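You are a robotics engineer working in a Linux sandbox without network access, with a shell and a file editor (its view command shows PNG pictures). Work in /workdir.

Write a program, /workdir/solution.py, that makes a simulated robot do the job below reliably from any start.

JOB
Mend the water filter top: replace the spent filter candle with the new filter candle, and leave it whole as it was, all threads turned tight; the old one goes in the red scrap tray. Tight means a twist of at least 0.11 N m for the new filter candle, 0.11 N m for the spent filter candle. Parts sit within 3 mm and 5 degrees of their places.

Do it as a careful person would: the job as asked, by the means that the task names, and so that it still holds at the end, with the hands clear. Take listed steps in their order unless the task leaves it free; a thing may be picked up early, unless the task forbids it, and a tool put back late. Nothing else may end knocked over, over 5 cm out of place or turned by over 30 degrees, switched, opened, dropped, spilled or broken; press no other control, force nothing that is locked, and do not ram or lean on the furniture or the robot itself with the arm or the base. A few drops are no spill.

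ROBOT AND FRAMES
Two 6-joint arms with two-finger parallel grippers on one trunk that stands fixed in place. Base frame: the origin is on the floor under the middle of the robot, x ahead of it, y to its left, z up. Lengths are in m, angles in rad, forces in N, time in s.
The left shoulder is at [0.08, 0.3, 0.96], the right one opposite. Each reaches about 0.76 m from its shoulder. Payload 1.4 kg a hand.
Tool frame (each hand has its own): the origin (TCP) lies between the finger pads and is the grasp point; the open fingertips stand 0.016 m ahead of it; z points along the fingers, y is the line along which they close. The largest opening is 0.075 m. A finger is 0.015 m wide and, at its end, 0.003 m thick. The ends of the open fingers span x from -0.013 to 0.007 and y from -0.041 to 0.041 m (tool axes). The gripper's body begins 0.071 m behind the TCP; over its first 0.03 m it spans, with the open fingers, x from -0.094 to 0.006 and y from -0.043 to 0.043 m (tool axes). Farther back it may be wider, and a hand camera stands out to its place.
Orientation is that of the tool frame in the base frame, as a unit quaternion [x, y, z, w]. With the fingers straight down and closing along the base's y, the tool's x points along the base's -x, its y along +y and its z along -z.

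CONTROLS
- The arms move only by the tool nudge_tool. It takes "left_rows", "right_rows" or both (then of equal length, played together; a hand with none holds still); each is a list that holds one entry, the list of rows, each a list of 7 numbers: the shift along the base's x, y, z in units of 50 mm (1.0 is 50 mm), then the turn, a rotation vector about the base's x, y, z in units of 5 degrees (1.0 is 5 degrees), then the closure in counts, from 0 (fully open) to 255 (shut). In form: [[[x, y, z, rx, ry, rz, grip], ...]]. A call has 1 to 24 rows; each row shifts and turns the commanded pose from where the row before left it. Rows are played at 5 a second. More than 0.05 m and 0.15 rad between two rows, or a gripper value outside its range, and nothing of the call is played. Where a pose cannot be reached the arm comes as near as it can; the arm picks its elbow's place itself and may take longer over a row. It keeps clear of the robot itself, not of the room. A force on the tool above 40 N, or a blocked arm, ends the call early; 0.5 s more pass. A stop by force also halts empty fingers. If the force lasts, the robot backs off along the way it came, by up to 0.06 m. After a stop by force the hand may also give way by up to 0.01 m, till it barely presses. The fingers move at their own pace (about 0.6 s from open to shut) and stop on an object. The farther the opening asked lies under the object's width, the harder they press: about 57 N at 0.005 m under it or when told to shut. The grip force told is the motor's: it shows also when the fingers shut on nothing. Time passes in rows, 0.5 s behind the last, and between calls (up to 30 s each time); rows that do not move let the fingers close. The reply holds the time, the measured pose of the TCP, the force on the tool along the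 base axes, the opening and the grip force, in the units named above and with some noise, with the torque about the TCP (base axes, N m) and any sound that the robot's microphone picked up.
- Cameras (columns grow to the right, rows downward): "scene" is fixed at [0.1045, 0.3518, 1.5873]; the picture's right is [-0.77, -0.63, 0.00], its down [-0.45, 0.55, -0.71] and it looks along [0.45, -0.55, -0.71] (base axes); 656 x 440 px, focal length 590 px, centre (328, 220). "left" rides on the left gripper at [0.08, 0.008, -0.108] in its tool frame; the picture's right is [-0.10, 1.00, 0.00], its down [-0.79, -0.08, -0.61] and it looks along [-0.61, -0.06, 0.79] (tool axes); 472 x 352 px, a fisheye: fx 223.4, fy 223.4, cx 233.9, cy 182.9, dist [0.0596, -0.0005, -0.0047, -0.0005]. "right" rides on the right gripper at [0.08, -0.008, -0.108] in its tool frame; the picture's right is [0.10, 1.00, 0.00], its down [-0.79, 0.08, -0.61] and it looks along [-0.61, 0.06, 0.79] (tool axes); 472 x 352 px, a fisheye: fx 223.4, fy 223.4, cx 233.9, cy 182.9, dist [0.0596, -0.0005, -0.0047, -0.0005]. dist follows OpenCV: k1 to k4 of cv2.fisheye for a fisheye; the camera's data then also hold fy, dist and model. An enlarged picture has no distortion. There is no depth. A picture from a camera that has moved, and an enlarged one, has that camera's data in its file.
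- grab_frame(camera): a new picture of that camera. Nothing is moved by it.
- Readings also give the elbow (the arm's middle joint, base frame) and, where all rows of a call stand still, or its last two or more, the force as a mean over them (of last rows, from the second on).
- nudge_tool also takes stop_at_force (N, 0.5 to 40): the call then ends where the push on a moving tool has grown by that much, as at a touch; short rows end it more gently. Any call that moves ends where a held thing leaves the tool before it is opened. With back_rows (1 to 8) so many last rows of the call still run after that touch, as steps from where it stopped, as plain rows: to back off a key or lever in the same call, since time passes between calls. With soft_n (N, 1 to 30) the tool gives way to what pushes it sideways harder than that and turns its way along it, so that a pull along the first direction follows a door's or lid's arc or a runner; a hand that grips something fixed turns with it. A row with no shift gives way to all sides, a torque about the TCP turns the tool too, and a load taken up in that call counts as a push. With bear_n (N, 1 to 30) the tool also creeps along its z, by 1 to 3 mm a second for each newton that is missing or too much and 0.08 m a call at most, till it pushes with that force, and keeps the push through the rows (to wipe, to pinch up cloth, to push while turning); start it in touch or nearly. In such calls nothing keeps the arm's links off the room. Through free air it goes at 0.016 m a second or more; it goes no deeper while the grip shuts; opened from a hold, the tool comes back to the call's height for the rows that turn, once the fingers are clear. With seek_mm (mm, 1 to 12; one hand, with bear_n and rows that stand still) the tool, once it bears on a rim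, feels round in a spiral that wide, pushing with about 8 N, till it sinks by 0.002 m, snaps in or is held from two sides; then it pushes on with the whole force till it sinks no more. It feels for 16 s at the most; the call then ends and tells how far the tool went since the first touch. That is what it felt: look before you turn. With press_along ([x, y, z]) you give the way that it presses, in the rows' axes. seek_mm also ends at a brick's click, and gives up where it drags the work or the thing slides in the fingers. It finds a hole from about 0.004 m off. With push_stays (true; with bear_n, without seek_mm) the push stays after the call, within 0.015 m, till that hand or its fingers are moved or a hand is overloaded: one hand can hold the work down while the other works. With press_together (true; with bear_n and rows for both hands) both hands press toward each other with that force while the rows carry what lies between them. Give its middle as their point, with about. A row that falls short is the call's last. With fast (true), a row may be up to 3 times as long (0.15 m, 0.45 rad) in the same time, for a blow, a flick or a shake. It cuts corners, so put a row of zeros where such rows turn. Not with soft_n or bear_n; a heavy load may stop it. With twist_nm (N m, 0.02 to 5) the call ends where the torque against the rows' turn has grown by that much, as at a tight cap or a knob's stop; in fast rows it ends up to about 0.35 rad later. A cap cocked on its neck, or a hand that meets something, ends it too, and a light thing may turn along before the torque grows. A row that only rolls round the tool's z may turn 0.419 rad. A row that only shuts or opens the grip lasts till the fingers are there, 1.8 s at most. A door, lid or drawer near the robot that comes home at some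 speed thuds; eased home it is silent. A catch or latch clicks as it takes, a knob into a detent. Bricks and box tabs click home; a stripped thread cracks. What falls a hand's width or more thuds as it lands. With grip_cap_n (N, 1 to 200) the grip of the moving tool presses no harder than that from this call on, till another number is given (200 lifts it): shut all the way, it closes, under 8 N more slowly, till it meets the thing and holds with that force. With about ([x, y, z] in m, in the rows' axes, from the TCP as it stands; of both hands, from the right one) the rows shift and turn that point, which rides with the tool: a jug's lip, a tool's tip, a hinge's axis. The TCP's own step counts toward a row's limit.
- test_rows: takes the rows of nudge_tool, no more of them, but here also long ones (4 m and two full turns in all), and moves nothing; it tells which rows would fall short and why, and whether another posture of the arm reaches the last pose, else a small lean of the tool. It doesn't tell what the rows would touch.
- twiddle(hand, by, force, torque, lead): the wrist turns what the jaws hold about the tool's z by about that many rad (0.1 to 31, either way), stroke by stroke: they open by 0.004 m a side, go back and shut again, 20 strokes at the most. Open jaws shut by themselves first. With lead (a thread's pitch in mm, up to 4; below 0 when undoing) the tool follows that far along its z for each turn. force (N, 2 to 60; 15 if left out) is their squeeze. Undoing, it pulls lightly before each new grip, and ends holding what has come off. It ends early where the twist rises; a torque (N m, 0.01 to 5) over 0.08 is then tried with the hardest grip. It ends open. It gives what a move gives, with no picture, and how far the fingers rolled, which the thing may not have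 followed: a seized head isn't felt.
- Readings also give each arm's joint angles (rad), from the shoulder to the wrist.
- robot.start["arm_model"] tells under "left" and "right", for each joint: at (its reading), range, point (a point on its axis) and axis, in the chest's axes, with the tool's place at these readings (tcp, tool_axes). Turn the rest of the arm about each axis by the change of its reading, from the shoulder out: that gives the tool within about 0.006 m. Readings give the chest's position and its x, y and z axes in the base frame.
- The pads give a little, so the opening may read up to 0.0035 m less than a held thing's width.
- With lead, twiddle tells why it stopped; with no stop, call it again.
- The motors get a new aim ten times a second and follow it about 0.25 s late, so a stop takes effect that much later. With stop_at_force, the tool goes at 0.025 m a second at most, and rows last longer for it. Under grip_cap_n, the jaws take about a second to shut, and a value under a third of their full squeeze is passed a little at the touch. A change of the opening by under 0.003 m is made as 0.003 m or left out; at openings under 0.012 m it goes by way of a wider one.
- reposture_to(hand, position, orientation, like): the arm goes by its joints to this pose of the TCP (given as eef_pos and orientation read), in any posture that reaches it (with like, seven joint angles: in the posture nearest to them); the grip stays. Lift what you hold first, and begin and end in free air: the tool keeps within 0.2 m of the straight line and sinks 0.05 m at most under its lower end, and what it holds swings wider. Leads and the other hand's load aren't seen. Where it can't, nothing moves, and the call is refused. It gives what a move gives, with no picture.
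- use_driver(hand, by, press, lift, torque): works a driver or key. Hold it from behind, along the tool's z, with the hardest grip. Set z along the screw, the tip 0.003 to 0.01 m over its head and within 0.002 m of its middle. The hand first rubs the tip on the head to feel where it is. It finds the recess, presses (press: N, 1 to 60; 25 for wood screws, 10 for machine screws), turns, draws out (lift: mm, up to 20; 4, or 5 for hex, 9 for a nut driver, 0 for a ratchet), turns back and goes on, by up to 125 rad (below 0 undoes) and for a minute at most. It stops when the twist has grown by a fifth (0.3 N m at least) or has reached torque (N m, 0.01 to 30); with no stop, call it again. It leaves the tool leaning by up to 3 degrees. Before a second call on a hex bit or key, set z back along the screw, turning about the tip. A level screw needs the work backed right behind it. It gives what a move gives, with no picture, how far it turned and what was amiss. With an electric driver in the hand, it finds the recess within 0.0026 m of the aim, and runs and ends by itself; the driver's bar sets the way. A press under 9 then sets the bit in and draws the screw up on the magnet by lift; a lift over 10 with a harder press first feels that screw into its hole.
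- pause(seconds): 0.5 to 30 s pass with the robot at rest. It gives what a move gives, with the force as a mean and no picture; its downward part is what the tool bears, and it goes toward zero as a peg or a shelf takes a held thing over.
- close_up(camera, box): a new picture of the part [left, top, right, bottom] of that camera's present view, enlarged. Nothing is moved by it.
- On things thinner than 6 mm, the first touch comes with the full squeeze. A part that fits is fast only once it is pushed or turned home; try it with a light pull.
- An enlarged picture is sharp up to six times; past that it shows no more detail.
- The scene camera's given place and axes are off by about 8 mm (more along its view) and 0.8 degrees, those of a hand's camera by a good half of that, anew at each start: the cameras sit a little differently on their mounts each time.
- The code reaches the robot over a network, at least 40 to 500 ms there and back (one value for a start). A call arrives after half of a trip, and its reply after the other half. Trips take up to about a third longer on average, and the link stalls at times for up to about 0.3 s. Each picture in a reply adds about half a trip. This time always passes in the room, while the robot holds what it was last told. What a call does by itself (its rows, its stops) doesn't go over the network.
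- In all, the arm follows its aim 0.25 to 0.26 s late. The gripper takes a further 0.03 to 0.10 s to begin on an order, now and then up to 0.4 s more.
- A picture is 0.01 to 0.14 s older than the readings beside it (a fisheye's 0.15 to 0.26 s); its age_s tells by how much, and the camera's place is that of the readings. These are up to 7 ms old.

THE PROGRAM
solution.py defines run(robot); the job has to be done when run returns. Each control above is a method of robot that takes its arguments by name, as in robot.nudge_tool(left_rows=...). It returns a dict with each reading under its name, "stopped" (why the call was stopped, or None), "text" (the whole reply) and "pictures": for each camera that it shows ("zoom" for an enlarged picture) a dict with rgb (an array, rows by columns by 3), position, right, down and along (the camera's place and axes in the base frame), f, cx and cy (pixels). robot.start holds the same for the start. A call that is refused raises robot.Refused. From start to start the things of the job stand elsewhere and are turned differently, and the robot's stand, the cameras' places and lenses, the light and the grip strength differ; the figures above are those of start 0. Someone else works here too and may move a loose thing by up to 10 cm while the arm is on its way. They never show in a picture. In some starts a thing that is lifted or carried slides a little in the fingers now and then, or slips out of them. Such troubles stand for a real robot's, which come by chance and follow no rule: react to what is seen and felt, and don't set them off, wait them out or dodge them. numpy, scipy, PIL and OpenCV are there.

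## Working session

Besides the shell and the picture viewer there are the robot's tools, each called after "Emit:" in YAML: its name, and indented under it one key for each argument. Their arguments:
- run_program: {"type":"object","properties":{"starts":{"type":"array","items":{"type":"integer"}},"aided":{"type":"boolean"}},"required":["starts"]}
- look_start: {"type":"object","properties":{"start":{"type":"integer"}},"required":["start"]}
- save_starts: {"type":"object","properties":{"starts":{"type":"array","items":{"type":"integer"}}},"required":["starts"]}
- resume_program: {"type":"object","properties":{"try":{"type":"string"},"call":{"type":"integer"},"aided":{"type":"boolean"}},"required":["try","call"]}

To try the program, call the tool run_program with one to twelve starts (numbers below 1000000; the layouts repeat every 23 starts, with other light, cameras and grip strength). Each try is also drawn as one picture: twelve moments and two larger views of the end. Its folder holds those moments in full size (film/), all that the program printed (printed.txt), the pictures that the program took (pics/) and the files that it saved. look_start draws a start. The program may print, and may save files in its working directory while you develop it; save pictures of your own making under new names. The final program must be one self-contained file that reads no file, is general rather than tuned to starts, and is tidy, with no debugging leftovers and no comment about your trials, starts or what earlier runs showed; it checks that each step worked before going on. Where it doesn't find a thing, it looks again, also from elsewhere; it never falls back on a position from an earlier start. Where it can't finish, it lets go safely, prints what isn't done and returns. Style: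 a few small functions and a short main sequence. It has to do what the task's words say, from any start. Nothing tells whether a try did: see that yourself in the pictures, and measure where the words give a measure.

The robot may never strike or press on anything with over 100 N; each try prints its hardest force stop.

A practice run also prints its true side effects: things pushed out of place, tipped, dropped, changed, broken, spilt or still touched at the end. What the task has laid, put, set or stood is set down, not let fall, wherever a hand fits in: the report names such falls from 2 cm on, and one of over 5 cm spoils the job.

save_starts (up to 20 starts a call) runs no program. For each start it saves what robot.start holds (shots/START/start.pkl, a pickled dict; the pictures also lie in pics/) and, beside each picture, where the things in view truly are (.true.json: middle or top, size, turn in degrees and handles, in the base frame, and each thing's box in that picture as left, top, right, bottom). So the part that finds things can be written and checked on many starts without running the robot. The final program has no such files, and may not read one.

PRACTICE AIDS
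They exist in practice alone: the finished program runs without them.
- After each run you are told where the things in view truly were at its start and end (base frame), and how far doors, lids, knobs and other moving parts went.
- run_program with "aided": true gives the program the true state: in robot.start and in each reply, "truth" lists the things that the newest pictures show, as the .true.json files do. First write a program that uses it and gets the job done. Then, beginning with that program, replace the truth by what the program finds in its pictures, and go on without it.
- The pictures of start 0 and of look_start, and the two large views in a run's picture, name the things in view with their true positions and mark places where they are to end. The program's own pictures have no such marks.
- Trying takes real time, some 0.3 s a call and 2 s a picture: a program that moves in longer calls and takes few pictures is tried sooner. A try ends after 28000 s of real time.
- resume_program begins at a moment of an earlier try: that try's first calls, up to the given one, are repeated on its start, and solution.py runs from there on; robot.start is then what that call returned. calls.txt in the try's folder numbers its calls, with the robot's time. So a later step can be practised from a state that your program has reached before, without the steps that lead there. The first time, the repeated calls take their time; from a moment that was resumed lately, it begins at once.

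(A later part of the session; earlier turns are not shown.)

Emit:
run_program:
  starts: [12,13,14,15,16,17,18,19,20,21,22,184]
  aided: false

```text
start 12: the program ran to its end; ended at 802 s after 535 calls; force stops 0; side effects: none; picture: runs/022_start12/film.png
truly, at the start (base frame, m): chamber lid middle [0.547, -0.36, 0.889], turned -90.0 degrees; new filter candle middle [0.505, 0.043, 0.774], turned -77.0 degrees; red scrap tray top [0.546, -0.078, 0.751], turned 120.0 degrees; filter chamber middle [0.547, -0.36, 0.808], turned -90.0 degrees; washing basket middle [0.62, 0.455, 0.78], turned 0.0 degrees; green school t-shirt middle [0.623, 0.461, 0.769], its own corners (two of the hem, then the upper outer ends) [[0.636, 0.428, 0.745], [0.64, 0.454, 0.74], [0.708, 0.519, 0.74], [0.521, 0.434, 0.74]], the middle of its top edge [0.605, 0.505, 0.741], 22% lying open
truly, at the end (base frame, m): candle cage middle [0.544, -0.351, 0.804], turned -86.0 degrees; strainer dish middle [0.543, -0.353, 0.862], turned -87.0 degrees; chamber lid middle [0.543, -0.354, 0.889], turned -88.0 degrees; new filter candle middle [0.544, -0.352, 0.795], turned 87.0 degrees; spent filter candle middle [0.557, -0.069, 0.785], turned -56.0 degrees; red scrap tray top [0.547, -0.078, 0.751], turned 120.0 degrees; filter chamber middle [0.544, -0.352, 0.808], turned -106.0 degrees; filter work board middle [0.547, -0.16, 0.748], turned -90.0 degrees; scrap tray middle [0.547, -0.078, 0.762], turned 30.0 degrees; washing basket middle [0.62, 0.455, 0.78], turned 0.0 degrees; green school t-shirt middle [0.623, 0.461, 0.769], its own corners (two of the hem, then the upper outer ends) [[0.636, 0.428, 0.745], [0.64, 0.454, 0.74], [0.708, 0.519,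 0.74], [0.521, 0.434, 0.74]], the middle of its top edge [0.605, 0.505, 0.741], 22% lying open

start 13: the program ran to its end; ended at 540 s after 268 calls; force stops 0; side effects: none; picture: runs/022_start13/film.png
truly, at the start (base frame, m): chamber lid middle [0.447, -0.26, 0.889], turned -90.0 degrees; new filter candle middle [0.489, 0.004, 0.774], turned 130.0 degrees; red scrap tray top [0.316, -0.023, 0.751], turned 47.0 degrees; filter chamber middle [0.447, -0.26, 0.808], turned -90.0 degrees; scrap tray middle [0.316, -0.023, 0.762], turned -43.0 degrees; filter work board middle [0.447, -0.06, 0.748], turned -90.0 degrees; washing basket middle [0.52, 0.555, 0.78], turned 0.0 degrees; green school t-shirt middle [0.523, 0.561, 0.769], its own corners (two of the hem, then the upper outer ends) [[0.536, 0.528, 0.745], [0.54, 0.554, 0.74], [0.608, 0.619, 0.74], [0.421, 0.534, 0.74]], the middle of its top edge [0.505, 0.605, 0.741], 22% lying open
truly, at the end (base frame, m): candle cage middle [0.329, -0.202, 0.794], turned -76.0 degrees; strainer dish middle [0.337, -0.409, 0.757], turned -120.0 degrees; carbon cartridge middle [0.337, -0.409, 0.766], turned -119.0 degrees; chamber lid middle [0.305, -0.607, 0.76], turned -151.0 degrees; new filter candle middle [0.489, 0.004, 0.774], turned 129.0 degrees; spent filter candle middle [0.311, -0.032, 0.785], turned -55.0 degrees; red scrap tray top [0.316, -0.023, 0.751], turned 47.0 degrees; filter chamber middle [0.448, -0.259, 0.808], turned -90.0 degrees; scrap tray middle [0.316, -0.023, 0.762], turned -43.0 degrees; filter work board middle [0.447, -0.06, 0.748], turned -90.0 degrees; washing basket middle [0.52, 0.555, 0.78], turned 0.0 degrees; green school t-shirt middle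 [0.523, 0.561, 0.769], its own corners (two of the hem, then the upper outer ends) [[0.536, 0.528, 0.745], [0.54, 0.554, 0.74], [0.608, 0.619, 0.74], [0.421, 0.534, 0.74]], the middle of its top edge [0.505, 0.605, 0.741], 22% lying open
the new candle is not to be found
the new candle is not to be found
the new candle is not to be found
Stopped: the new candle is not to be found. Not done: fit the new candle; screw it tight; put back the cage; put back the dish; put back the lid

start 14: the program ran to its end; ended at 501 s after 258 calls; force stops 1, the hardest at 40 N; side effects: none; picture: runs/022_start14/film.png
truly, at the start (base frame, m): chamber lid middle [0.447, -0.26, 0.889], turned -90.0 degrees; new filter candle middle [0.43, 0.395, 0.769], turned -84.0 degrees; red scrap tray top [0.398, 0.102, 0.751], turned -61.0 degrees; filter chamber middle [0.447, -0.26, 0.808], turned -90.0 degrees; scrap tray middle [0.398, 0.102, 0.762], turned -151.0 degrees; filter work board middle [0.447, -0.06, 0.748], turned -90.0 degrees; washing basket middle [0.52, 0.557, 0.78], turned 0.0 degrees; green school t-shirt middle [0.523, 0.563, 0.769], its own corners (two of the hem, then the upper outer ends) [[0.536, 0.529, 0.745], [0.54, 0.556, 0.74], [0.609, 0.62, 0.74], [0.421, 0.536, 0.74]], the middle of its top edge [0.505, 0.606, 0.741], 22% lying open
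truly, at the end (base frame, m): candle cage middle [0.321, -0.192, 0.794], turned -74.0 degrees; strainer dish middle [0.329, -0.41, 0.757], turned -120.0 degrees; carbon cartridge middle [0.329, -0.41, 0.766], turned -120.0 degrees; chamber lid middle [0.306, -0.607, 0.76], turned -150.0 degrees; new filter candle middle [0.43, 0.396, 0.769], turned -87.0 degrees; spent filter candle middle [0.442, 0.15, 0.778], turned -60.0 degrees; red scrap tray top [0.416, 0.127, 0.751], turned -47.0 degrees; filter chamber middle [0.446, -0.259, 0.808], turned -90.0 degrees; scrap tray middle [0.416, 0.127, 0.762], turned -137.0 degrees; filter work board middle [0.447, -0.06, 0.748], turned -90.0 degrees; washing basket middle [0.52, 0.558, 0.78], turned 0.0 degrees; green school t-shirt middle [0.523, 0.563, 0.769], its own corners (two of the hem, then the upper outer ends) [[0.536, 0.53, 0.745], [0.54, 0.556, 0.74], [0.609, 0.621, 0.74], [0.421, 0.536, 0.74]], the middle of its top edge [0.505, 0.607, 0.741], 22% lying open
stopped in row 6 (left hand): the force on the tool passed its limit at 40 N (the readings are from after the stop); the commanded pose is now the measured one
the left hand is held back
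the left hand is held back
Stopped: the left hand is held back. Not done: fit the new candle; screw it tight; put back the cage; put back the dish; put back the lid

start 15: the program ran to its end; ended at 797 s after 465 calls; force stops 0; side effects: none; picture: runs/022_start15/film.png
truly, at the start (base frame, m): chamber lid middle [0.497, -0.21, 0.889], turned -90.0 degrees; new filter candle middle [0.464, 0.258, 0.774], turned -17.0 degrees; red scrap tray top [0.4, 0.022, 0.751], turned 27.0 degrees; scrap tray middle [0.4, 0.022, 0.762], turned -63.0 degrees; filter chamber middle [0.497, -0.21, 0.808], turned -90.0 degrees; filter work board middle [0.497, -0.01, 0.748], turned -90.0 degrees
truly, at the end (base frame, m): candle cage middle [0.497, -0.208, 0.804], turned -91.0 degrees; strainer dish middle [0.496, -0.209, 0.862], turned -90.0 degrees; carbon cartridge middle [0.496, -0.209, 0.871], turned -90.0 degrees; chamber lid middle [0.498, -0.209, 0.889], turned -89.0 degrees; new filter candle middle [0.497, -0.209, 0.795], turned 129.0 degrees; spent filter candle middle [0.399, 0.024, 0.785], turned -62.0 degrees; red scrap tray top [0.4, 0.022, 0.751], turned 27.0 degrees; filter chamber middle [0.497, -0.209, 0.808], turned -90.0 degrees; scrap tray middle [0.4, 0.022, 0.762], turned -63.0 degrees

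start 16: the program ran to its end; ended at 686 s after 442 calls; force stops 0; side effects: none; picture: runs/022_start16/film.png
truly, at the start (base frame, m): chamber lid middle [0.497, -0.31, 0.889], turned -90.0 degrees; new filter candle middle [0.5, 0.116, 0.774], turned -66.0 degrees; red scrap tray top [0.474, -0.088, 0.751], turned 4.0 degrees; filter chamber middle [0.497, -0.31, 0.808], turned -90.0 degrees; scrap tray middle [0.474, -0.088, 0.762], turned -86.0 degrees; filter work board middle [0.497, -0.11, 0.748], turned -90.0 degrees; washing basket middle [0.57, 0.505, 0.78], turned 0.0 degrees; green school t-shirt middle [0.573, 0.511, 0.769], its own corners (two of the hem, then the upper outer ends) [[0.586, 0.478, 0.745], [0.59, 0.504, 0.74], [0.658, 0.569, 0.74], [0.471, 0.484, 0.74]], the middle of its top edge [0.555, 0.555, 0.741], 22% lying open
truly, at the end (base frame, m): candle cage middle [0.489, -0.309, 0.804], turned -90.0 degrees; strainer dish middle [0.488, -0.309, 0.862], turned -91.0 degrees; carbon cartridge middle [0.488, -0.309, 0.871], turned -91.0 degrees; chamber lid middle [0.488, -0.309, 0.889], turned -90.0 degrees; new filter candle middle [0.489, -0.31, 0.795], turned 90.0 degrees; spent filter candle middle [0.474, -0.086, 0.785], turned -62.0 degrees; red scrap tray top [0.475, -0.088, 0.751], turned 4.0 degrees; filter chamber middle [0.489, -0.31, 0.808], turned -106.0 degrees; scrap tray middle [0.475, -0.088, 0.762], turned -86.0 degrees; filter work board middle [0.497, -0.11, 0.748], turned -90.0 degrees; washing basket middle [0.57, 0.505, 0.78], turned 0.0 degrees; green school t-shirt middle [0.573, 0.511, 0.769], its own corners (two of the hem, then the upper outer ends) [[0.586, 0.478,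 0.745], [0.59, 0.504, 0.74], [0.658, 0.569, 0.74], [0.471, 0.484, 0.74]], the middle of its top edge [0.555, 0.555, 0.741], 22% lying open

start 17: the program ran to its end; ended at 792 s after 520 calls; force stops 0; side effects: none; picture: runs/022_start17/film.png
truly, at the start (base frame, m): chamber lid middle [0.497, -0.21, 0.889], turned -90.0 degrees; new filter candle middle [0.389, 0.413, 0.774], turned 103.0 degrees; red scrap tray top [0.523, 0.047, 0.751], turned 71.0 degrees; filter chamber middle [0.497, -0.21, 0.808], turned -90.0 degrees; filter work board middle [0.497, -0.01, 0.748], turned -90.0 degrees; scrap tray middle [0.523, 0.047, 0.762], turned -19.0 degrees
truly, at the end (base frame, m): candle cage middle [0.492, -0.209, 0.804], turned -91.0 degrees; strainer dish middle [0.491, -0.208, 0.862], turned -91.0 degrees; carbon cartridge middle [0.491, -0.208, 0.871], turned -90.0 degrees; chamber lid middle [0.492, -0.208, 0.889], turned -89.0 degrees; new filter candle middle [0.492, -0.208, 0.795], turned 162.0 degrees; spent filter candle middle [0.526, 0.051, 0.785], turned -68.0 degrees; red scrap tray top [0.524, 0.048, 0.751], turned 71.0 degrees; filter chamber middle [0.492, -0.208, 0.808], turned -100.0 degrees; scrap tray middle [0.524, 0.048, 0.762], turned -19.0 degrees

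start 18: the program ran to its end; ended at 880 s after 500 calls; force stops 0; side effects: none; picture: runs/022_start18/film.png
truly, at the start (base frame, m): chamber lid middle [0.497, -0.26, 0.889], turned -90.0 degrees; new filter candle middle [0.509, 0.207, 0.774], turned 22.0 degrees; red scrap tray top [0.439, 0.026, 0.751], turned 156.0 degrees; filter chamber middle [0.497, -0.26, 0.808], turned -90.0 degrees; filter work board middle [0.497, -0.06, 0.748], turned -90.0 degrees; scrap tray middle [0.439, 0.026, 0.762], turned 66.0 degrees
truly, at the end (base frame, m): candle cage middle [0.494, -0.263, 0.804], turned -91.0 degrees; strainer dish middle [0.492, -0.262, 0.862], turned -90.0 degrees; carbon cartridge middle [0.492, -0.262, 0.871], turned -89.0 degrees; chamber lid middle [0.494, -0.264, 0.889], turned -90.0 degrees; new filter candle middle [0.493, -0.262, 0.795], turned 112.0 degrees; spent filter candle middle [0.444, 0.03, 0.785], turned -56.0 degrees; red scrap tray top [0.44, 0.027, 0.751], turned 156.0 degrees; filter chamber middle [0.493, -0.262, 0.808], turned -93.0 degrees; scrap tray middle [0.44, 0.027, 0.762], turned 66.0 degrees; filter work board middle [0.497, -0.06, 0.748], turned -90.0 degrees; washing basket middle [0.57, 0.555, 0.78], turned 0.0 degrees; green school t-shirt middle [0.573, 0.561, 0.769], its own corners (two of the hem, then the upper outer ends) [[0.586, 0.528, 0.745], [0.59, 0.554, 0.74], [0.658, 0.619, 0.74], [0.471, 0.534, 0.74]], the middle of its top edge [0.555, 0.605, 0.741], 22% lying open

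start 19: the program ran to its end; ended at 786 s after 454 calls; force stops 0; side effects: none; picture: runs/022_start19/film.png
truly, at the start (base frame, m): chamber lid middle [0.497, -0.26, 0.889], turned -90.0 degrees; new filter candle middle [0.519, 0.301, 0.774], turned 35.0 degrees; red scrap tray top [0.368, -0.008, 0.751], turned -62.0 degrees; filter chamber middle [0.497, -0.26, 0.808], turned -90.0 degrees; scrap tray middle [0.368, -0.008, 0.762], turned -152.0 degrees; filter work board middle [0.497, -0.06, 0.748], turned -90.0 degrees
truly, at the end (base frame, m): candle cage middle [0.496, -0.261, 0.804], turned -93.0 degrees; strainer dish middle [0.494, -0.26, 0.862], turned -93.0 degrees; carbon cartridge middle [0.495, -0.26, 0.871], turned -93.0 degrees; chamber lid middle [0.495, -0.26, 0.889], turned -94.0 degrees; new filter candle middle [0.496, -0.259, 0.795], turned -73.0 degrees; spent filter candle middle [0.373, -0.006, 0.785], turned -53.0 degrees; red scrap tray top [0.368, -0.008, 0.751], turned -62.0 degrees; filter chamber middle [0.496, -0.259, 0.808], turned -97.0 degrees; scrap tray middle [0.368, -0.008, 0.762], turned -152.0 degrees; filter work board middle [0.497, -0.06, 0.748], turned -90.0 degrees

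start 20: the program ran to its end; ended at 778 s after 496 calls; force stops 0; side effects: none; picture: runs/022_start20/film.png
truly, at the start (base frame, m): chamber lid middle [0.547, -0.26, 0.889], turned -90.0 degrees; new filter candle middle [0.472, 0.099, 0.774], turned 168.0 degrees; red scrap tray top [0.411, -0.071, 0.751], turned 47.0 degrees; scrap tray middle [0.411, -0.071, 0.762], turned -43.0 degrees; filter chamber middle [0.547, -0.26, 0.808], turned -90.0 degrees; filter work board middle [0.547, -0.06, 0.748], turned -90.0 degrees
truly, at the end (base frame, m): candle cage middle [0.541, -0.261, 0.804], turned -90.0 degrees; strainer dish middle [0.538, -0.26, 0.862], turned -90.0 degrees; chamber lid middle [0.54, -0.261, 0.889], turned -90.0 degrees; new filter candle middle [0.54, -0.26, 0.795], turned 113.0 degrees; spent filter candle middle [0.412, -0.072, 0.785], turned -65.0 degrees; red scrap tray top [0.411, -0.071, 0.751], turned 47.0 degrees; filter chamber middle [0.54, -0.26, 0.808], turned -89.0 degrees; scrap tray middle [0.411, -0.071, 0.762], turned -43.0 degrees; filter work board middle [0.547, -0.06, 0.748], turned -90.0 degrees

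start 21: the program ran to its end; ended at 781 s after 443 calls; force stops 0; side effects: none; picture: runs/022_start21/film.png
truly, at the start (base frame, m): chamber lid middle [0.397, -0.21, 0.889], turned -90.0 degrees; new filter candle middle [0.423, 0.307, 0.774], turned 0.0 degrees; red scrap tray top [0.349, 0.134, 0.751], turned -167.0 degrees; filter chamber middle [0.397, -0.21, 0.808], turned -90.0 degrees; scrap tray middle [0.349, 0.134, 0.762], turned 103.0 degrees; filter work board middle [0.397, -0.01, 0.748], turned -90.0 degrees; washing basket middle [0.47, 0.605, 0.78], turned 0.0 degrees; green school t-shirt middle [0.473, 0.611, 0.769], its own corners (two of the hem, then the upper outer ends) [[0.486, 0.578, 0.745], [0.49, 0.604, 0.74], [0.558, 0.669, 0.74], [0.371, 0.584, 0.74]], the middle of its top edge [0.455, 0.655, 0.741], 22% lying open
truly, at the end (base frame, m): candle cage middle [0.396, -0.209, 0.804], turned -89.0 degrees; chamber lid middle [0.397, -0.208, 0.889], turned -89.0 degrees; new filter candle middle [0.396, -0.209, 0.795], turned -93.0 degrees; spent filter candle middle [0.351, 0.136, 0.785], turned -50.0 degrees; red scrap tray top [0.349, 0.134, 0.751], turned -167.0 degrees; filter chamber middle [0.396, -0.209, 0.808], turned -97.0 degrees; scrap tray middle [0.349, 0.134, 0.762], turned 103.0 degrees; filter work board middle [0.397, -0.01, 0.748], turned -90.0 degrees; washing basket middle [0.47, 0.605, 0.78], turned 0.0 degrees; green school t-shirt middle [0.473, 0.611, 0.769], its own corners (two of the hem, then the upper outer ends) [[0.486, 0.578, 0.745], [0.49, 0.604, 0.74], [0.558, 0.669, 0.74], [0.371, 0.584, 0.74]], the middle of its top edge [0.455, 0.655, 0.741], 22% lying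 open

start 22: the program ran to its end; ended at 785 s after 484 calls; force stops 0; side effects: none; picture: runs/022_start22/film.png
truly, at the start (base frame, m): chamber lid middle [0.497, -0.21, 0.889], turned -90.0 degrees; new filter candle middle [0.461, 0.24, 0.774], turned -37.0 degrees; red scrap tray top [0.503, 0.009, 0.751], turned 99.0 degrees; filter chamber middle [0.497, -0.21, 0.808], turned -90.0 degrees; scrap tray middle [0.503, 0.009, 0.762], turned 9.0 degrees; filter work board middle [0.497, -0.01, 0.748], turned -90.0 degrees
truly, at the end (base frame, m): candle cage middle [0.502, -0.21, 0.804], turned -90.0 degrees; strainer dish middle [0.501, -0.21, 0.862], turned -92.0 degrees; carbon cartridge middle [0.5, -0.21, 0.871], turned -91.0 degrees; chamber lid middle [0.501, -0.21, 0.889], turned -90.0 degrees; new filter candle middle [0.502, -0.209, 0.795], turned 0.0 degrees; spent filter candle middle [0.51, 0.016, 0.785], turned -67.0 degrees; red scrap tray top [0.503, 0.009, 0.751], turned 99.0 degrees; filter chamber middle [0.502, -0.209, 0.808], turned -90.0 degrees; scrap tray middle [0.503, 0.009, 0.762], turned 9.0 degrees
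stopped in row 5 (right hand): the held thing left the tool; the commanded pose is now the measured one

start 184: the program ran to its end; ended at 724 s after 463 calls; force stops 0; side effects: none; picture: runs/022_start184/film.png
truly, at the start (base frame, m): chamber lid middle [0.547, -0.31, 0.889], turned -90.0 degrees; new filter candle middle [0.505, 0.145, 0.774], turned 13.0 degrees; red scrap tray top [0.532, -0.123, 0.751], turned 66.0 degrees; filter chamber middle [0.547, -0.31, 0.808], turned -90.0 degrees; scrap tray middle [0.532, -0.123, 0.762], turned -24.0 degrees; filter work board middle [0.547, -0.11, 0.748], turned -90.0 degrees
truly, at the end (base frame, m): candle cage middle [0.547, -0.306, 0.804], turned -91.0 degrees; strainer dish middle [0.546, -0.305, 0.862], turned -90.0 degrees; chamber lid middle [0.547, -0.305, 0.889], turned -90.0 degrees; new filter candle middle [0.547, -0.306, 0.795], turned 119.0 degrees; spent filter candle middle [0.534, -0.121, 0.785], turned -76.0 degrees; red scrap tray top [0.532, -0.123, 0.751], turned 66.0 degrees; filter chamber middle [0.547, -0.306, 0.808], turned -88.0 degrees; scrap tray middle [0.532, -0.123, 0.762], turned -24.0 degrees; filter work board middle [0.547, -0.11, 0.748], turned -90.0 degrees
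```

View /workdir/runs/022_start13/film.png

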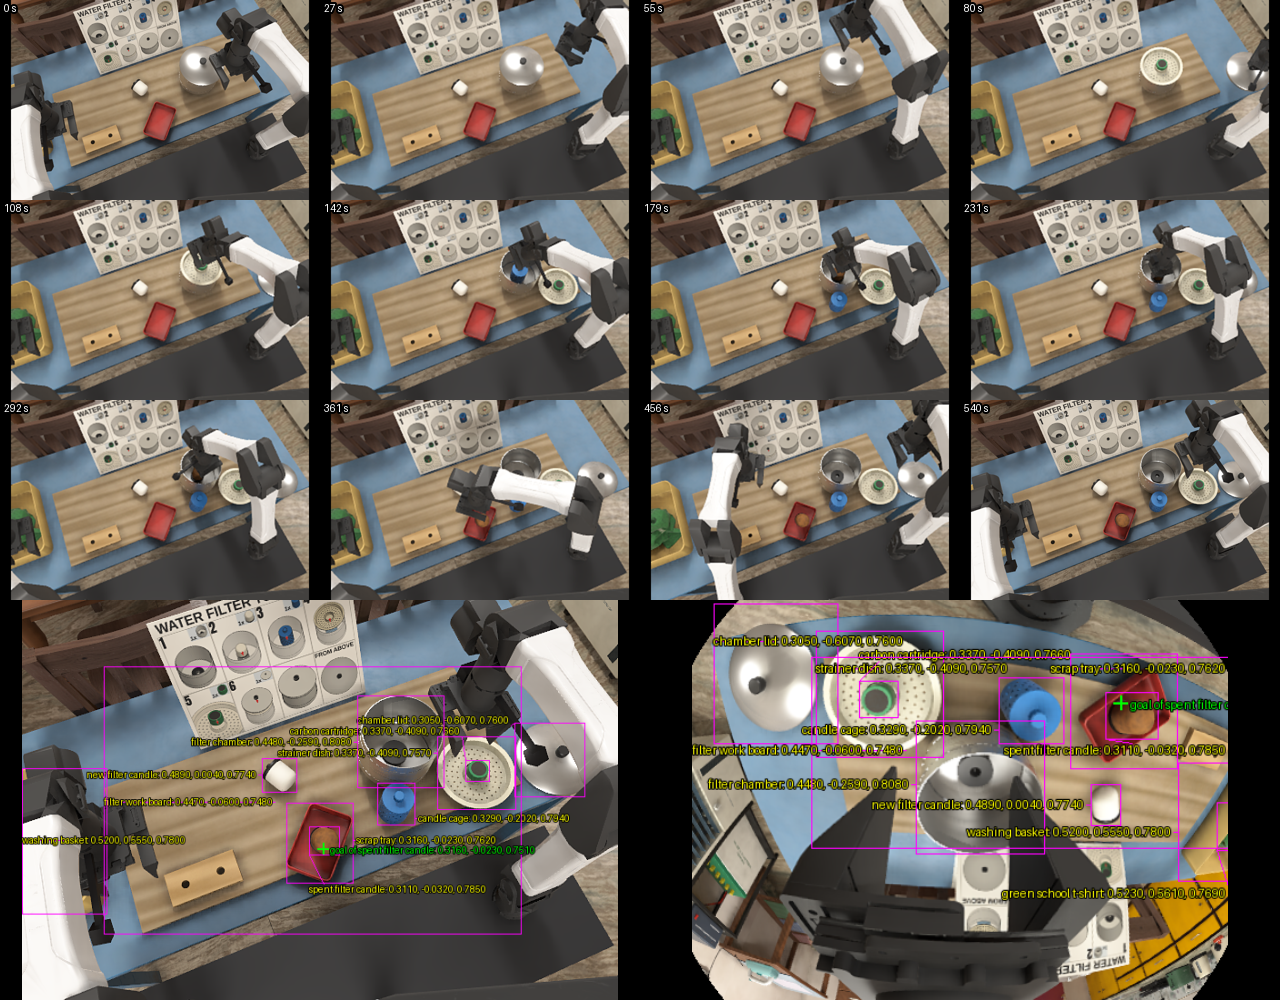

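View /workdir/runs/022_start14/film.png

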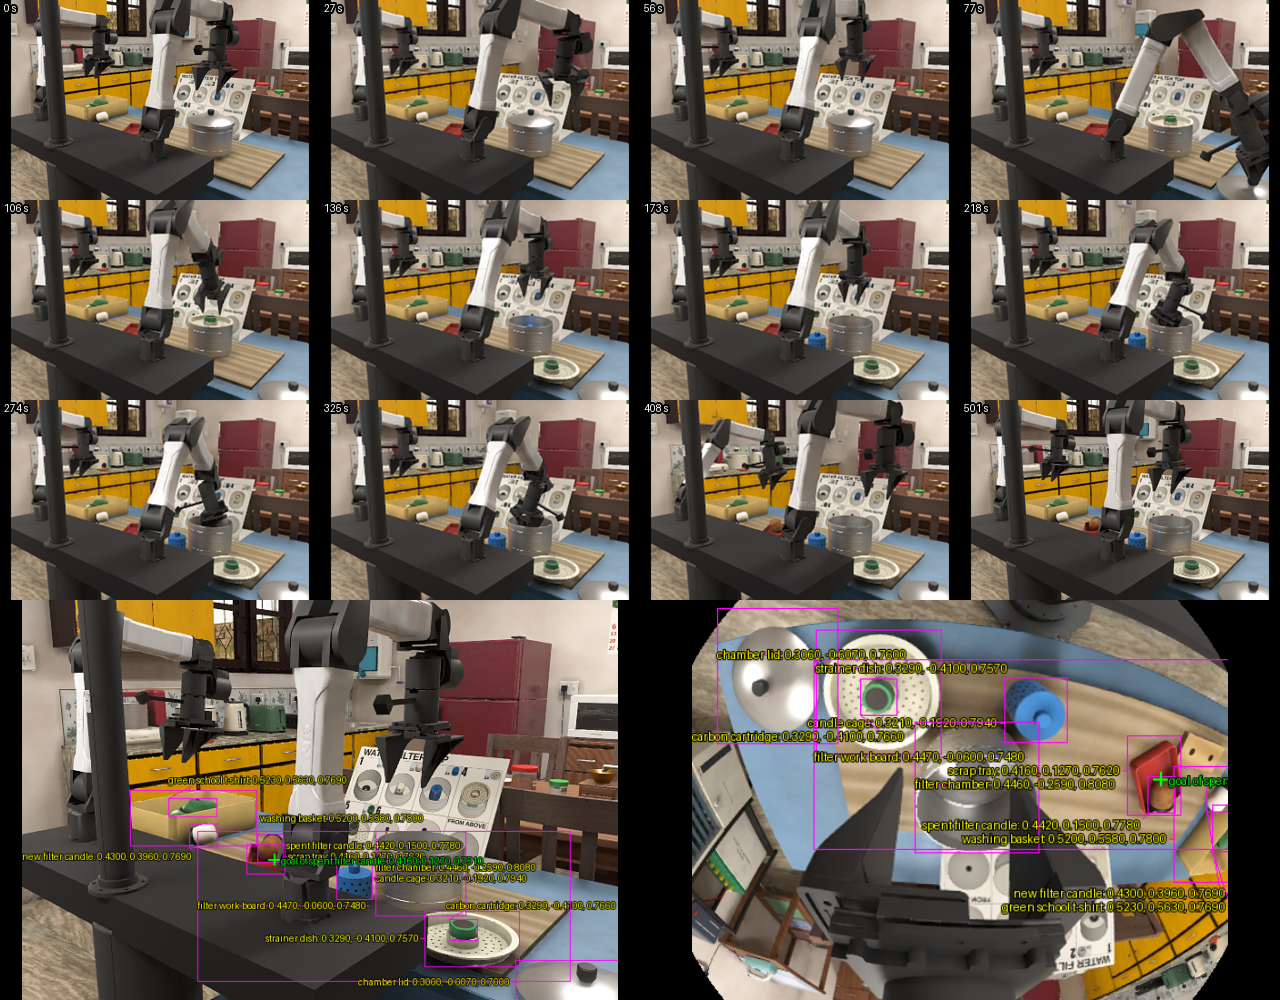

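```bash
cd /workdir && ls shots | tr '\n' ' ' && ls dev && cat dev/ma.sh && ls runs/022_start14 runs/022_start14/pics | head -120
```

```text
0 1 10 11 2 3 4 5 6 7 8 9 bl.py
bundle.py
cam.py
cm.py
d.sh
e1.py
e2.py
e3.py
e4.py
e5.py
e6.py
e7.py
e8.py
ev.py
fv.py
ho.py
ih.py
inj.py
inj0.py
inj1.py
jm.py
jm2.py
jm3.py
jm4.py
jm5.py
kin.py
lg.py
lib.py
ma.sh
mk.sh
mock.py
mock0.py
model0.py
o1.py
o2.py
o3.py
o4.py
o5.py
o6.py
p1.py
p2.py
p3.py
p4.py
pl.py
pp.py
reach.py
rec.py
rec2.py
s1.py
shape.py
slip.py
stiff.py
sum.py
sv.py
t1.py
t2.py
tm.py
tr.py
xlib.py
cd /workdir; (for i in ${1:-0 2 4 6 8 10}; do python3 dev/mock.py $i 2>&1 | tail -12; done > tmp/m0.txt) & (for i in ${2:-1 3 5 7 9}; do python3 dev/mock.py $i 2>&1 | tail -12; done > tmp/m1.txt); wait; cat tmp/m0.txt tmp/m1.txt | cut -c1-220 | head -${3:-50}
runs/022_start14:
calls.txt
film
film.png
pics
printed.txt
solution.py

runs/022_start14/pics:
000_left.json
000_left.png
000_right.json
000_right.png
000_scene.json
000_scene.png
005_right.json
005_right.png
007_right.json
007_right.png
012_right.json
012_right.png
017_right.json
017_right.png
022_right.json
022_right.png
027_right.json
027_right.png
032_right.json
032_right.png
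037_right.json
037_right.png
042_right.json
042_right.png
047_right.json
047_right.png
059_right.json
059_right.png
067_right.json
067_right.png
072_right.json
072_right.png
078_right.json
078_right.png
087_right.json
087_right.png
095_right.json
095_right.png
100_right.json
100_right.png
106_right.json
106_right.png
113_right.json
113_right.png
121_right.json
121_right.png
126_right.json
126_right.png
130_right.json
130_right.png
209_right.json
209_right.png
215_right.json
215_right.png
218_right.json
218_right.png
227_right.json
227_right.png
231_right.json
231_right.png
235_left.json
235_left.png
237_left.json
237_left.png
242_left.json
242_left.png
246_left.json
246_left.png
250_left.json
250_left.png
255_left.json
255_left.png
259_left.json
259_left.png
264_left.json
264_left.png
268_left.json
268_left.png
273_left.json
273_left.png
277_left.json
277_left.png
281_left.json
281_left.png
292_left.json
292_left.png
```

Emit:
save_starts:
  starts: [12,13,14,15,16,17,18,19,20,21,22]

```text
shots/12: start.pkl, pics/000_scene.true.json, pics/000_right.true.json, pics/000_left.true.json
shots/13: start.pkl, pics/000_scene.true.json, pics/000_right.true.json, pics/000_left.true.json
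shots/14: start.pkl, pics/000_scene.true.json, pics/000_right.true.json, pics/000_left.true.json
shots/15: start.pkl, pics/000_scene.true.json, pics/000_right.true.json, pics/000_left.true.json
shots/16: start.pkl, pics/000_scene.true.json, pics/000_right.true.json, pics/000_left.true.json
shots/17: start.pkl, pics/000_scene.true.json, pics/000_right.true.json, pics/000_left.true.json
shots/18: start.pkl, pics/000_scene.true.json, pics/000_right.true.json, pics/000_left.true.json
shots/19: start.pkl, pics/000_scene.true.json, pics/000_right.true.json, pics/000_left.true.json
shots/20: start.pkl, pics/000_scene.true.json, pics/000_right.true.json, pics/000_left.true.json
shots/21: start.pkl, pics/000_scene.true.json, pics/000_right.true.json, pics/000_left.true.json
shots/22: start.pkl, pics/000_scene.true.json, pics/000_right.true.json, pics/000_left.true.json
```

```bash
cd /workdir && cat dev/mock.py && cat dev/rec2.py && cat dev/fv.py && tail -32 runs/022_start14/calls.txt | cut -c1-200; ls runs/022_start14/film
```

```text
import sys,pickle,json,glob,os
import numpy as np
from scipy.spatial.transform import Rotation
G={'__name__':'sol'}
for f in sorted(glob.glob('/workdir/src/[a-e]_*.py')): exec(compile(open(f).read(),f,'exec'),G)
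globals().update({k:v for k,v in G.items() if k[0]!='_' and k!='run'})
import traceback
G['FRICTION']=FRICTION*0; G['STIFFNESS']=np.array([1e6]*5+[10])
class Refused(Exception): pass
def hand(gap):
    P=[]
    for s in(1,-1):
        for t in np.linspace(0,1,12):
            for x in np.linspace(.006,-.005-.06*t,5):
                for y in (gap/2,gap/2+.003+.033*t*t): P.append([x,s*y,.016-.087*t])
    P+=[[x,y,z] for x in np.linspace(-.094,.006,10) for y in np.linspace(-.043,.043,7) for z in(-.071,-.1)]
    P+=[[x,y,z] for x in(.02,.04,.06,.08,.1) for y in(-.02,.02) for z in(-.1,-.13)]
    P+=[[-.044+.035*np.cos(a),.035*np.sin(a),z] for a in np.arange(0,6.2,1) for z in(-.13,-.17,-.22)]
    return np.array(P)
def stack(): return '.'.join(f.name for f in traceback.extract_stack() if f.filename.endswith(('e_job.py','d_parts.py')) and f.name not in('run','attempt','<lambda>'))
class Mock:
    Refused=Refused
    def __init__(s,B,tray,new):
        s.start=pickle.load(open('/workdir/shots/0/start.pkl','rb')); s.st={k:v for k,v in s.start.items() if k not in('pictures','arm_model')}; s.B=np.r_[B,.747]
        s.a={h:Arm(s,h,s.st) for h in('left','right')}
        for a in s.a.values(): a.errors[6:]=-s.B; a.held=None
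        s.w={CHAMBER:pose((0,-.2,0)),TRAY:pose((*tray[:2],0),tray[2]*DEG*UP),FRESH:resting(np.r_[new[:2],0],new[2]*DEG)}
        for p in(LID,DISH,CAGE,SPENT): s.w[p]=pose((0,-.2,p.seat))
        s.thread={SPENT:1080.}; s.notes={}; s.n=0; s.tm={}; s.t1=0; s.pics=0
    def note(s,k,v):
        k=stack()+' '+k; s.notes[k]=max(s.notes.get(k,0),v)
    def nudge_tool(s,**kw):
        s.n+=1
        for h,a in s.a.items():
            if h+'_rows' not in kw: continue
            rows=kw[h+'_rows'][0]; assert 1<=len(rows)<=24
            for k,r in enumerate(rows):
                d=np.array(r[:6])*np.repeat([.05,np.radians(5)],3)
                if np.linalg.norm(d[:3])>.05 or np.linalg.norm(d[3:])>.15: raise Refused(f'row {k+1}')
                a.command=stepped(a.command,d); before=a.where(); goal=pose(-s.B)@a.command; p=a.held
                if p and p in s.thread:
                    s.thread[p]-=step(before,goal)[5]/DEG
                    if s.thread[p]<0 and p is SPENT: del s.thread[p]
                    else: goal[2,3]=before[2,3]
                elif p:
                    c=goal@a.H; low=p.seat+.006*(p is FRESH) if norm(c[:2,3]-[0,-.2])<.02 else -.012*(abs(c[1,3])>.44)
                    if c[2,2]>.8 and c[2,3]<low: goal[2,3]+=low-c[2,3]
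                q,room=a.solve(goal,a.joints())
                if room<-1e-3: s.note('short',-room)
                if p is FRESH and s.thread.get(p,0)>1080: q=q+[0,0,0,0,0,.025]; a.lag=1
                T=a.chain(q)[0]; s.st[h+'_joint angles']=list(np.insert(q,2,0)); s.st[h+'_eef_pos']=list(T[:3,3]); s.st[h+'_orientation']=list(Rotation.from_matrix(T[:3,:3]).as_quat())
                gap=.075*(1-r[6]/255); W=a.where()
                if gap<.01 and not p:
                    for t,P in s.w.items():
                        c=apply(inv(P)@W@inv(PAD),np.zeros(3))
                        if isinstance(t,Part) and t.width and norm(c[:2])<.005 and (abs(c[2]-t.grip[2,3]+.008)<.005 or t in(FRESH,SPENT) and .025<c[2]<.06): a.held=p=t; a.H=inv(W)@P
                if gap>.01: a.held=p=None
                if p:
                    gap=p.width; s.w[p]=W@a.H
                    if p is FRESH and p not in s.thread and norm(s.w[p][:3,3]-[0,-.2,.0135])<.01: s.thread[p]=0
                s.st[h+'_finger_gap']=gap; s.st['time_s']+=.2
                P=apply(W,hand(gap))
                if p: P=np.vstack([P,apply(s.w[p],np.vstack([circle(*c,np.arange(12)*np.pi/6) for c in p.corners]))]); 
                n=len(hand(gap))
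                r_=norm(P[:,:2]-[0,-.2]); m=(abs(r_-.084)<.005)&(P[:,2]<.126)
                if p in(LID,DISH) and norm(s.w[p][:2,3]-[0,-.2])<.006: m[n:]=0
                if m.any(): s.note('rim',.126-P[m,2].min())
                m=(P[:,0]>.18)&(abs(P[:,1])<.22)&(P[:,2]<.26)
                if m.any(): s.note('leaflet',P[m,0].max()-.18)
                m=(P[:,1]>.48)&(P[:,2]<.1)&(P[:,0]>-.08)
                if m.any(): s.note('basket',P[m,1].max()-.48)
                if P[:n,2].min()<.002: s.note('floor',.002-P[:n,2].min())
                for t in(LID,DISH,CAGE,SPENT):
                    if t is p or t.name in CUR: continue
                    c=apply(inv(s.w[t]),P); m=(norm(c[:,:2])<t.radius+.003)&(c[:,2]>0)&(c[:,2]<t.height+.003)
                    if m.any() and norm(s.w[t][:2,3]-W[:2,3])>.03: s.note('hit '+t.name,t.height+.003-c[m,2].min())
                o=s.a['left' if h=='right' else 'right']; Q=apply(o.where(),hand(o.gap()))
                if norm(o.where()[:3,3]-W[:3,3])<.4:
                    from scipy.spatial.distance import cdist
                    d=cdist(P[:n],Q).min()
                    if d<.015: s.note('hands',.015-d)
        s.st['time_s']+=.8; k=stack().split('.')[0]; s.tm[k]=s.tm.get(k,0)+s.st['time_s']-s.t1; s.t1=s.st['time_s']
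        s.st['right_contact_force']=[0,0,-7 if s.a['right'].held in s.thread else -1]
        return dict(s.st,pictures={},stopped=None,text='')
    def grab_frame(s,camera): s.pics+=1; return {'pictures':{camera:s.start['pictures'][camera]},'stopped':None}
    def pause(s,**kw): s.st['time_s']+=1; return dict(s.st,pictures={},text='',stopped=None)
CUR=[]
def true_pose(thing,guess):
    T=M.w[thing]
    if thing is TRAY: return T
    return min((T@pose(turn=a*DEG*UP) for a in range(0,360,1)),key=lambda A:-np.trace(A[:3,:3].T@guess[:3,:3]))
def vis(view,thing,T):
    S=inv(view.camera)@T; o=thing.outline(inv(S)[:3,3]); f=view.sees(view.pixels(apply(S,o[:,:3]))).mean()
    if f<.5: M.note('unseen '+thing.name,1-f)
    return f
def m_refine(view,thing,guess,doubt=None,reaches=None): T=true_pose(thing,guess); vis(view,thing,T); return T,.9
def m_search(view,thing,guesses):
    g=max(guesses,key=lambda g:g[:3,2]@M.w[thing][:3,2]); T=true_pose(thing,g); return T,.9*(vis(view,thing,T)>.25)
def m_board(arm,view): arm.errors=np.r_[np.zeros(6),-M.B]
G.update(refine=m_refine,search=m_search,find_board=m_board,calibrate_mount=lambda a,v:True,calibrate_joints=lambda a,v:True)
L=[((.547,-.11),(-.015,-.013,-24),(-.042,.255,13)),((.497,-.01),(.019,.076,-76),(-.019,.27,141)),((.497,-.01),(-.071,.124,47),(-.037,.309,96)),((.547,-.16),(-.045,.076,-179),(-.04,.215,-102)),((.547,-.16),(0,.052,7),(-.022,.328,-118)),((.497,-.11),(-.087,.128,-80),(-.013,.308,-46)),((.547,-.16),(.049,.012,-164),(-.049,.277,-151)),((.397,-.06),(.034,.049,131),(.011,.326,-18)),((.497,-.16),(-.004,-.012,-158),(.005,.224,17)),((.547,-.11),(-.07,.114,139),(-.002,.27,94)),((.547,-.01),(.05,.13,0),(.03,.22,90))]
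for i in map(int,sys.argv[1:]):
    B,t,n=L[i]; M=Mock(B,t,(n[0],n[1],n[2]+90)); G['run'](M)
    print('==',i,'time %.0f'%M.st['time_s'],'calls',M.n,'pics',M.pics,{t.name[:5]:(T[:3,3]*1000).round().tolist() for t,T in M.w.items() if t not in(TRAY,CHAMBER)})
    if i==0: print({k:round(v) for k,v in M.tm.items()})
    for k,v in M.notes.items(): print('   ',k,'%.3f'%v)


# ---- development recorder
import pickle as _pk, time as _tm, sys as _sys, traceback as _tb
np.set_printoptions(precision=1, suppress=True, linewidth=220)
_NAMES={'lid':'chamber lid','strainer dish':'strainer dish','candle cage':'candle cage','spent candle':'spent filter candle','new candle':'new filter candle','chamber':'filter chamber','scrap tray':'scrap tray'}
class Rec:
    def __init__(s, robot):
        s._r=robot; s.start=robot.start; s.Refused=robot.Refused; s.log=[('start',{},robot.start,0)]; s.truth={}; s.t0=_tm.time(); s._note(robot.start); s.views=[]; s.fits=[]; s.out=open('dev.txt','w'); s.rd=dict(robot.start); s.snaps=[]
    def _note(s,rep):
        for t in rep.get('truth') or []: s.truth[t['name']]=t
    def __getattr__(s,name):
        def call(**kw):
            rep=getattr(s._r,name)(**kw); s._note(rep); s.rd.update(rep); s.log.append((name,kw,rep,_tm.time()-s.t0))
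            snd=[l for l in rep.get('text','').split('\n') if 'sound' in l or 'heard' in l or 'microphone' in l]
            if rep.get('stopped') or snd: s.say('!!',rep.get('stopped'),snd)
            return rep
        return call
    def say(s,*a):
        st=[f.name for f in _tb.extract_stack()[:-1] if f.name in _TASKS]
        print(len(s.log)-1,'%.0f'%s.rd['time_s'],'.'.join(st),*a,file=s.out,flush=True)
    def true(s,thing):
        t=s.truth.get(_NAMES.get(thing.name)); b=s.truth.get('filter work board')
        if not t or not b or 'centre' not in t: return ''
        return 'T%s y%d t%d'%((np.array(t['centre'])-b['centre']+[0,0,.001])*1000,t['yaw'],t['tilt'])
_TASKS=[k for k,v in list(globals().items()) if callable(v) and getattr(v,'__module__','')==__name__ and k not in('attempt','run','look_from','search','refine','fit','Rec')]
_run=run
def run(robot):
    rec=Rec(robot); G=globals(); state={'depth':0}
    def wrap(name,after,owner=None):
        old=getattr(owner,name) if owner else G[name]
        def new(*a,**k):
            state['depth']+=name=='search'
            try: r=old(*a,**k)
            finally: state['depth']-=name=='search'
            after(r,*a,**k); return r
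        new.__name__=name
        setattr(owner,name,new) if owner else G.__setitem__(name,new)
    def looked(v,arm,**k):
        v.index=len(rec.log)-1; rec.views.append((v.index,'.'.join(f.name for f in _tb.extract_stack() if f.name in _TASKS),arm.side,v.camera,arm.mount,arm.gap()))
    def fitted(r,view,thing,guess,*a,**k):
        if state['depth']: return
        T,s=r; rec.fits.append((view.index,thing.name,T,s,guess if isinstance(guess,np.ndarray) else guess[0],np.packbits(view.usable),dict(rec.truth.get(_NAMES.get(thing.name)) or {})))
        c=apply(T,thing.height/2*UP)*1000; z=T[:3,2]
        rec.say('SEE',thing.name[:7],'%.2f'%s,c,'tilt',z[:2]/DEG if z[2]>.9 else 'az%.0f el%.0f'%(np.arctan2(z[1],z[0])/DEG,np.arcsin(z[2])/DEG),rec.true(thing),rec.true(CHAMBER) if thing not in(CHAMBER,TRAY) and abs(c[1]+200)<60 else '')
    def st(a): return 'at',a.where()[:3,3]*1000,'miss',step(a.where(),a.placed(a.target))[:3]*1000,'e',(a.target-a.joints())/DEG,'F',a.read('contact_force'),'Tz',a.read('torque')[2],'g%.1f'%(a.gap()*1000)
    wrap('look',looked,Arm); wrap('refine',fitted); wrap('search',fitted)
    def pushed(r,a,*g,**k):
        if _sys._getframe(2).f_code.co_name not in('move','relax'): rec.say('PUSH',k.get('press',''),*st(a))
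    wrap('push',pushed,Arm)
    def moved(r,a,*g,**k):
        m=step(a.where(),g[-1])
        if norm(m[:3])>max(min(k.get('within',1),.012),.002) or norm(m[3:])>3*DEG: rec.say('MOVE short',m[:3]*1000,m[3:]/DEG,'room %.2f'%a.room(g[-1]),*st(a))
    wrap('move',moved,Arm)
    wrap('close_on',lambda r,a,p,at,g: rec.say('GRIP',*st(a),'off',step(g,a.hold)[:3]*1000))
    wrap('calibrate_joints',lambda r,a,v: rec.say(a.side,r,a.errors[:6]/DEG,a.errors[6:]*1000))
    wrap('calibrate_mount',lambda r,a,v: rec.say(a.side,r,a.mount[:3,3]*1000))
    wrap('relax',lambda r,a: rec.say('RELAX',a.where()[:3,3]*1000,rec.true(a.load) if a.load else ''),Arm)
    wrap('comes_off',lambda r,a,x: rec.say('OFF',r,*st(a),rec.true(CHAMBER)))
    wrap('insert',lambda r,a,g: rec.say('INS',r,a.carried()[:3,3]*1000,'goal',g[:3,3]*1000,rec.true(a.load),rec.true(CHAMBER),'F',a.read('contact_force')))
    wrap('back_off',lambda r,a,p: rec.say('BACK',a.side,_sys.exc_info()[1]))
    try: _run(rec)
    finally:
        print('calls',len(rec.log),'pictures',len(rec.views),'time',rec.rd['time_s'],'real %.0f'%(_tm.time()-rec.t0))
        _pk.dump(rec.log,open('log.pkl','wb')); _pk.dump({'views':rec.views,'fits':rec.fits},open('extra.pkl','wb'))
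exec(open('/workdir/dev/lib.py').read())
# fv.py RUN cols size index...
ALL={t.name:t for t in(LID,DISH,CAGE,CHAMBER,SPENT,FRESH,TRAY)}
ims=[]; cols=int(sys.argv[1]); size=int(sys.argv[2])
for a in sys.argv[3:]:
    if 'start' in a:
        run='/workdir/runs/'+a; V=views(run); F=pickle.load(open(run+'/extra.pkl','rb'))['fits']; continue
    i=int(a.rstrip('f')); v=V[i]; last={}
    for f in F:
        if f[0]==i: last[f[1]]=f
    v.tag='%d '%i+' '.join('%.2f'%f[3] for f in last.values())
    if a.endswith('f') or not last: ims.append(cv2.resize(show(v,[(ALL[n],f[2]) for n,f in last.items()],crop=False),(size*4//3,size),interpolation=cv2.INTER_AREA))
    else:
        for n,f in last.items():
            v.usable=np.unpackbits(f[5])[:v.usable.size].reshape(v.usable.shape); ims.append(show(v,[(ALL[n],f[2])],size=size))
grid(ims,cols,'/workdir/tmp/a.png')
227 441.4 s nudge_tool
228 442.9 s pause
229 443.3 s grab_frame
230 450.7 s nudge_tool
231 452.2 s nudge_tool
232 453.7 s pause
233 454.1 s grab_frame
234 457.2 s nudge_tool
235 458.7 s nudge_tool
236 460.1 s pause
237 460.5 s grab_frame
238 464.0 s nudge_tool
239 465.5 s nudge_tool
240 466.9 s pause
241 467.3 s grab_frame
242 469.3 s nudge_tool
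243 473.2 s nudge_tool
244 474.7 s nudge_tool
245 476.2 s nudge_tool
246 477.7 s nudge_tool
247 479.2 s nudge_tool
248 480.5 s nudge_tool
249 481.7 s nudge_tool
250 483.1 s pause
251 483.5 s grab_frame
252 485.8 s nudge_tool
253 489.3 s nudge_tool
254 490.8 s nudge_tool
255 493.5 s nudge_tool
256 495.0 s nudge_tool
257 497.1 s nudge_tool
258 500.8 s nudge_tool
00_0s.png
01_27s.png
02_56s.png
03_77s.png
04_106s.png
05_136s.png
06_173s.png
07_218s.png
08_274s.png
09_325s.png
10_408s.png
11_501s.png
```

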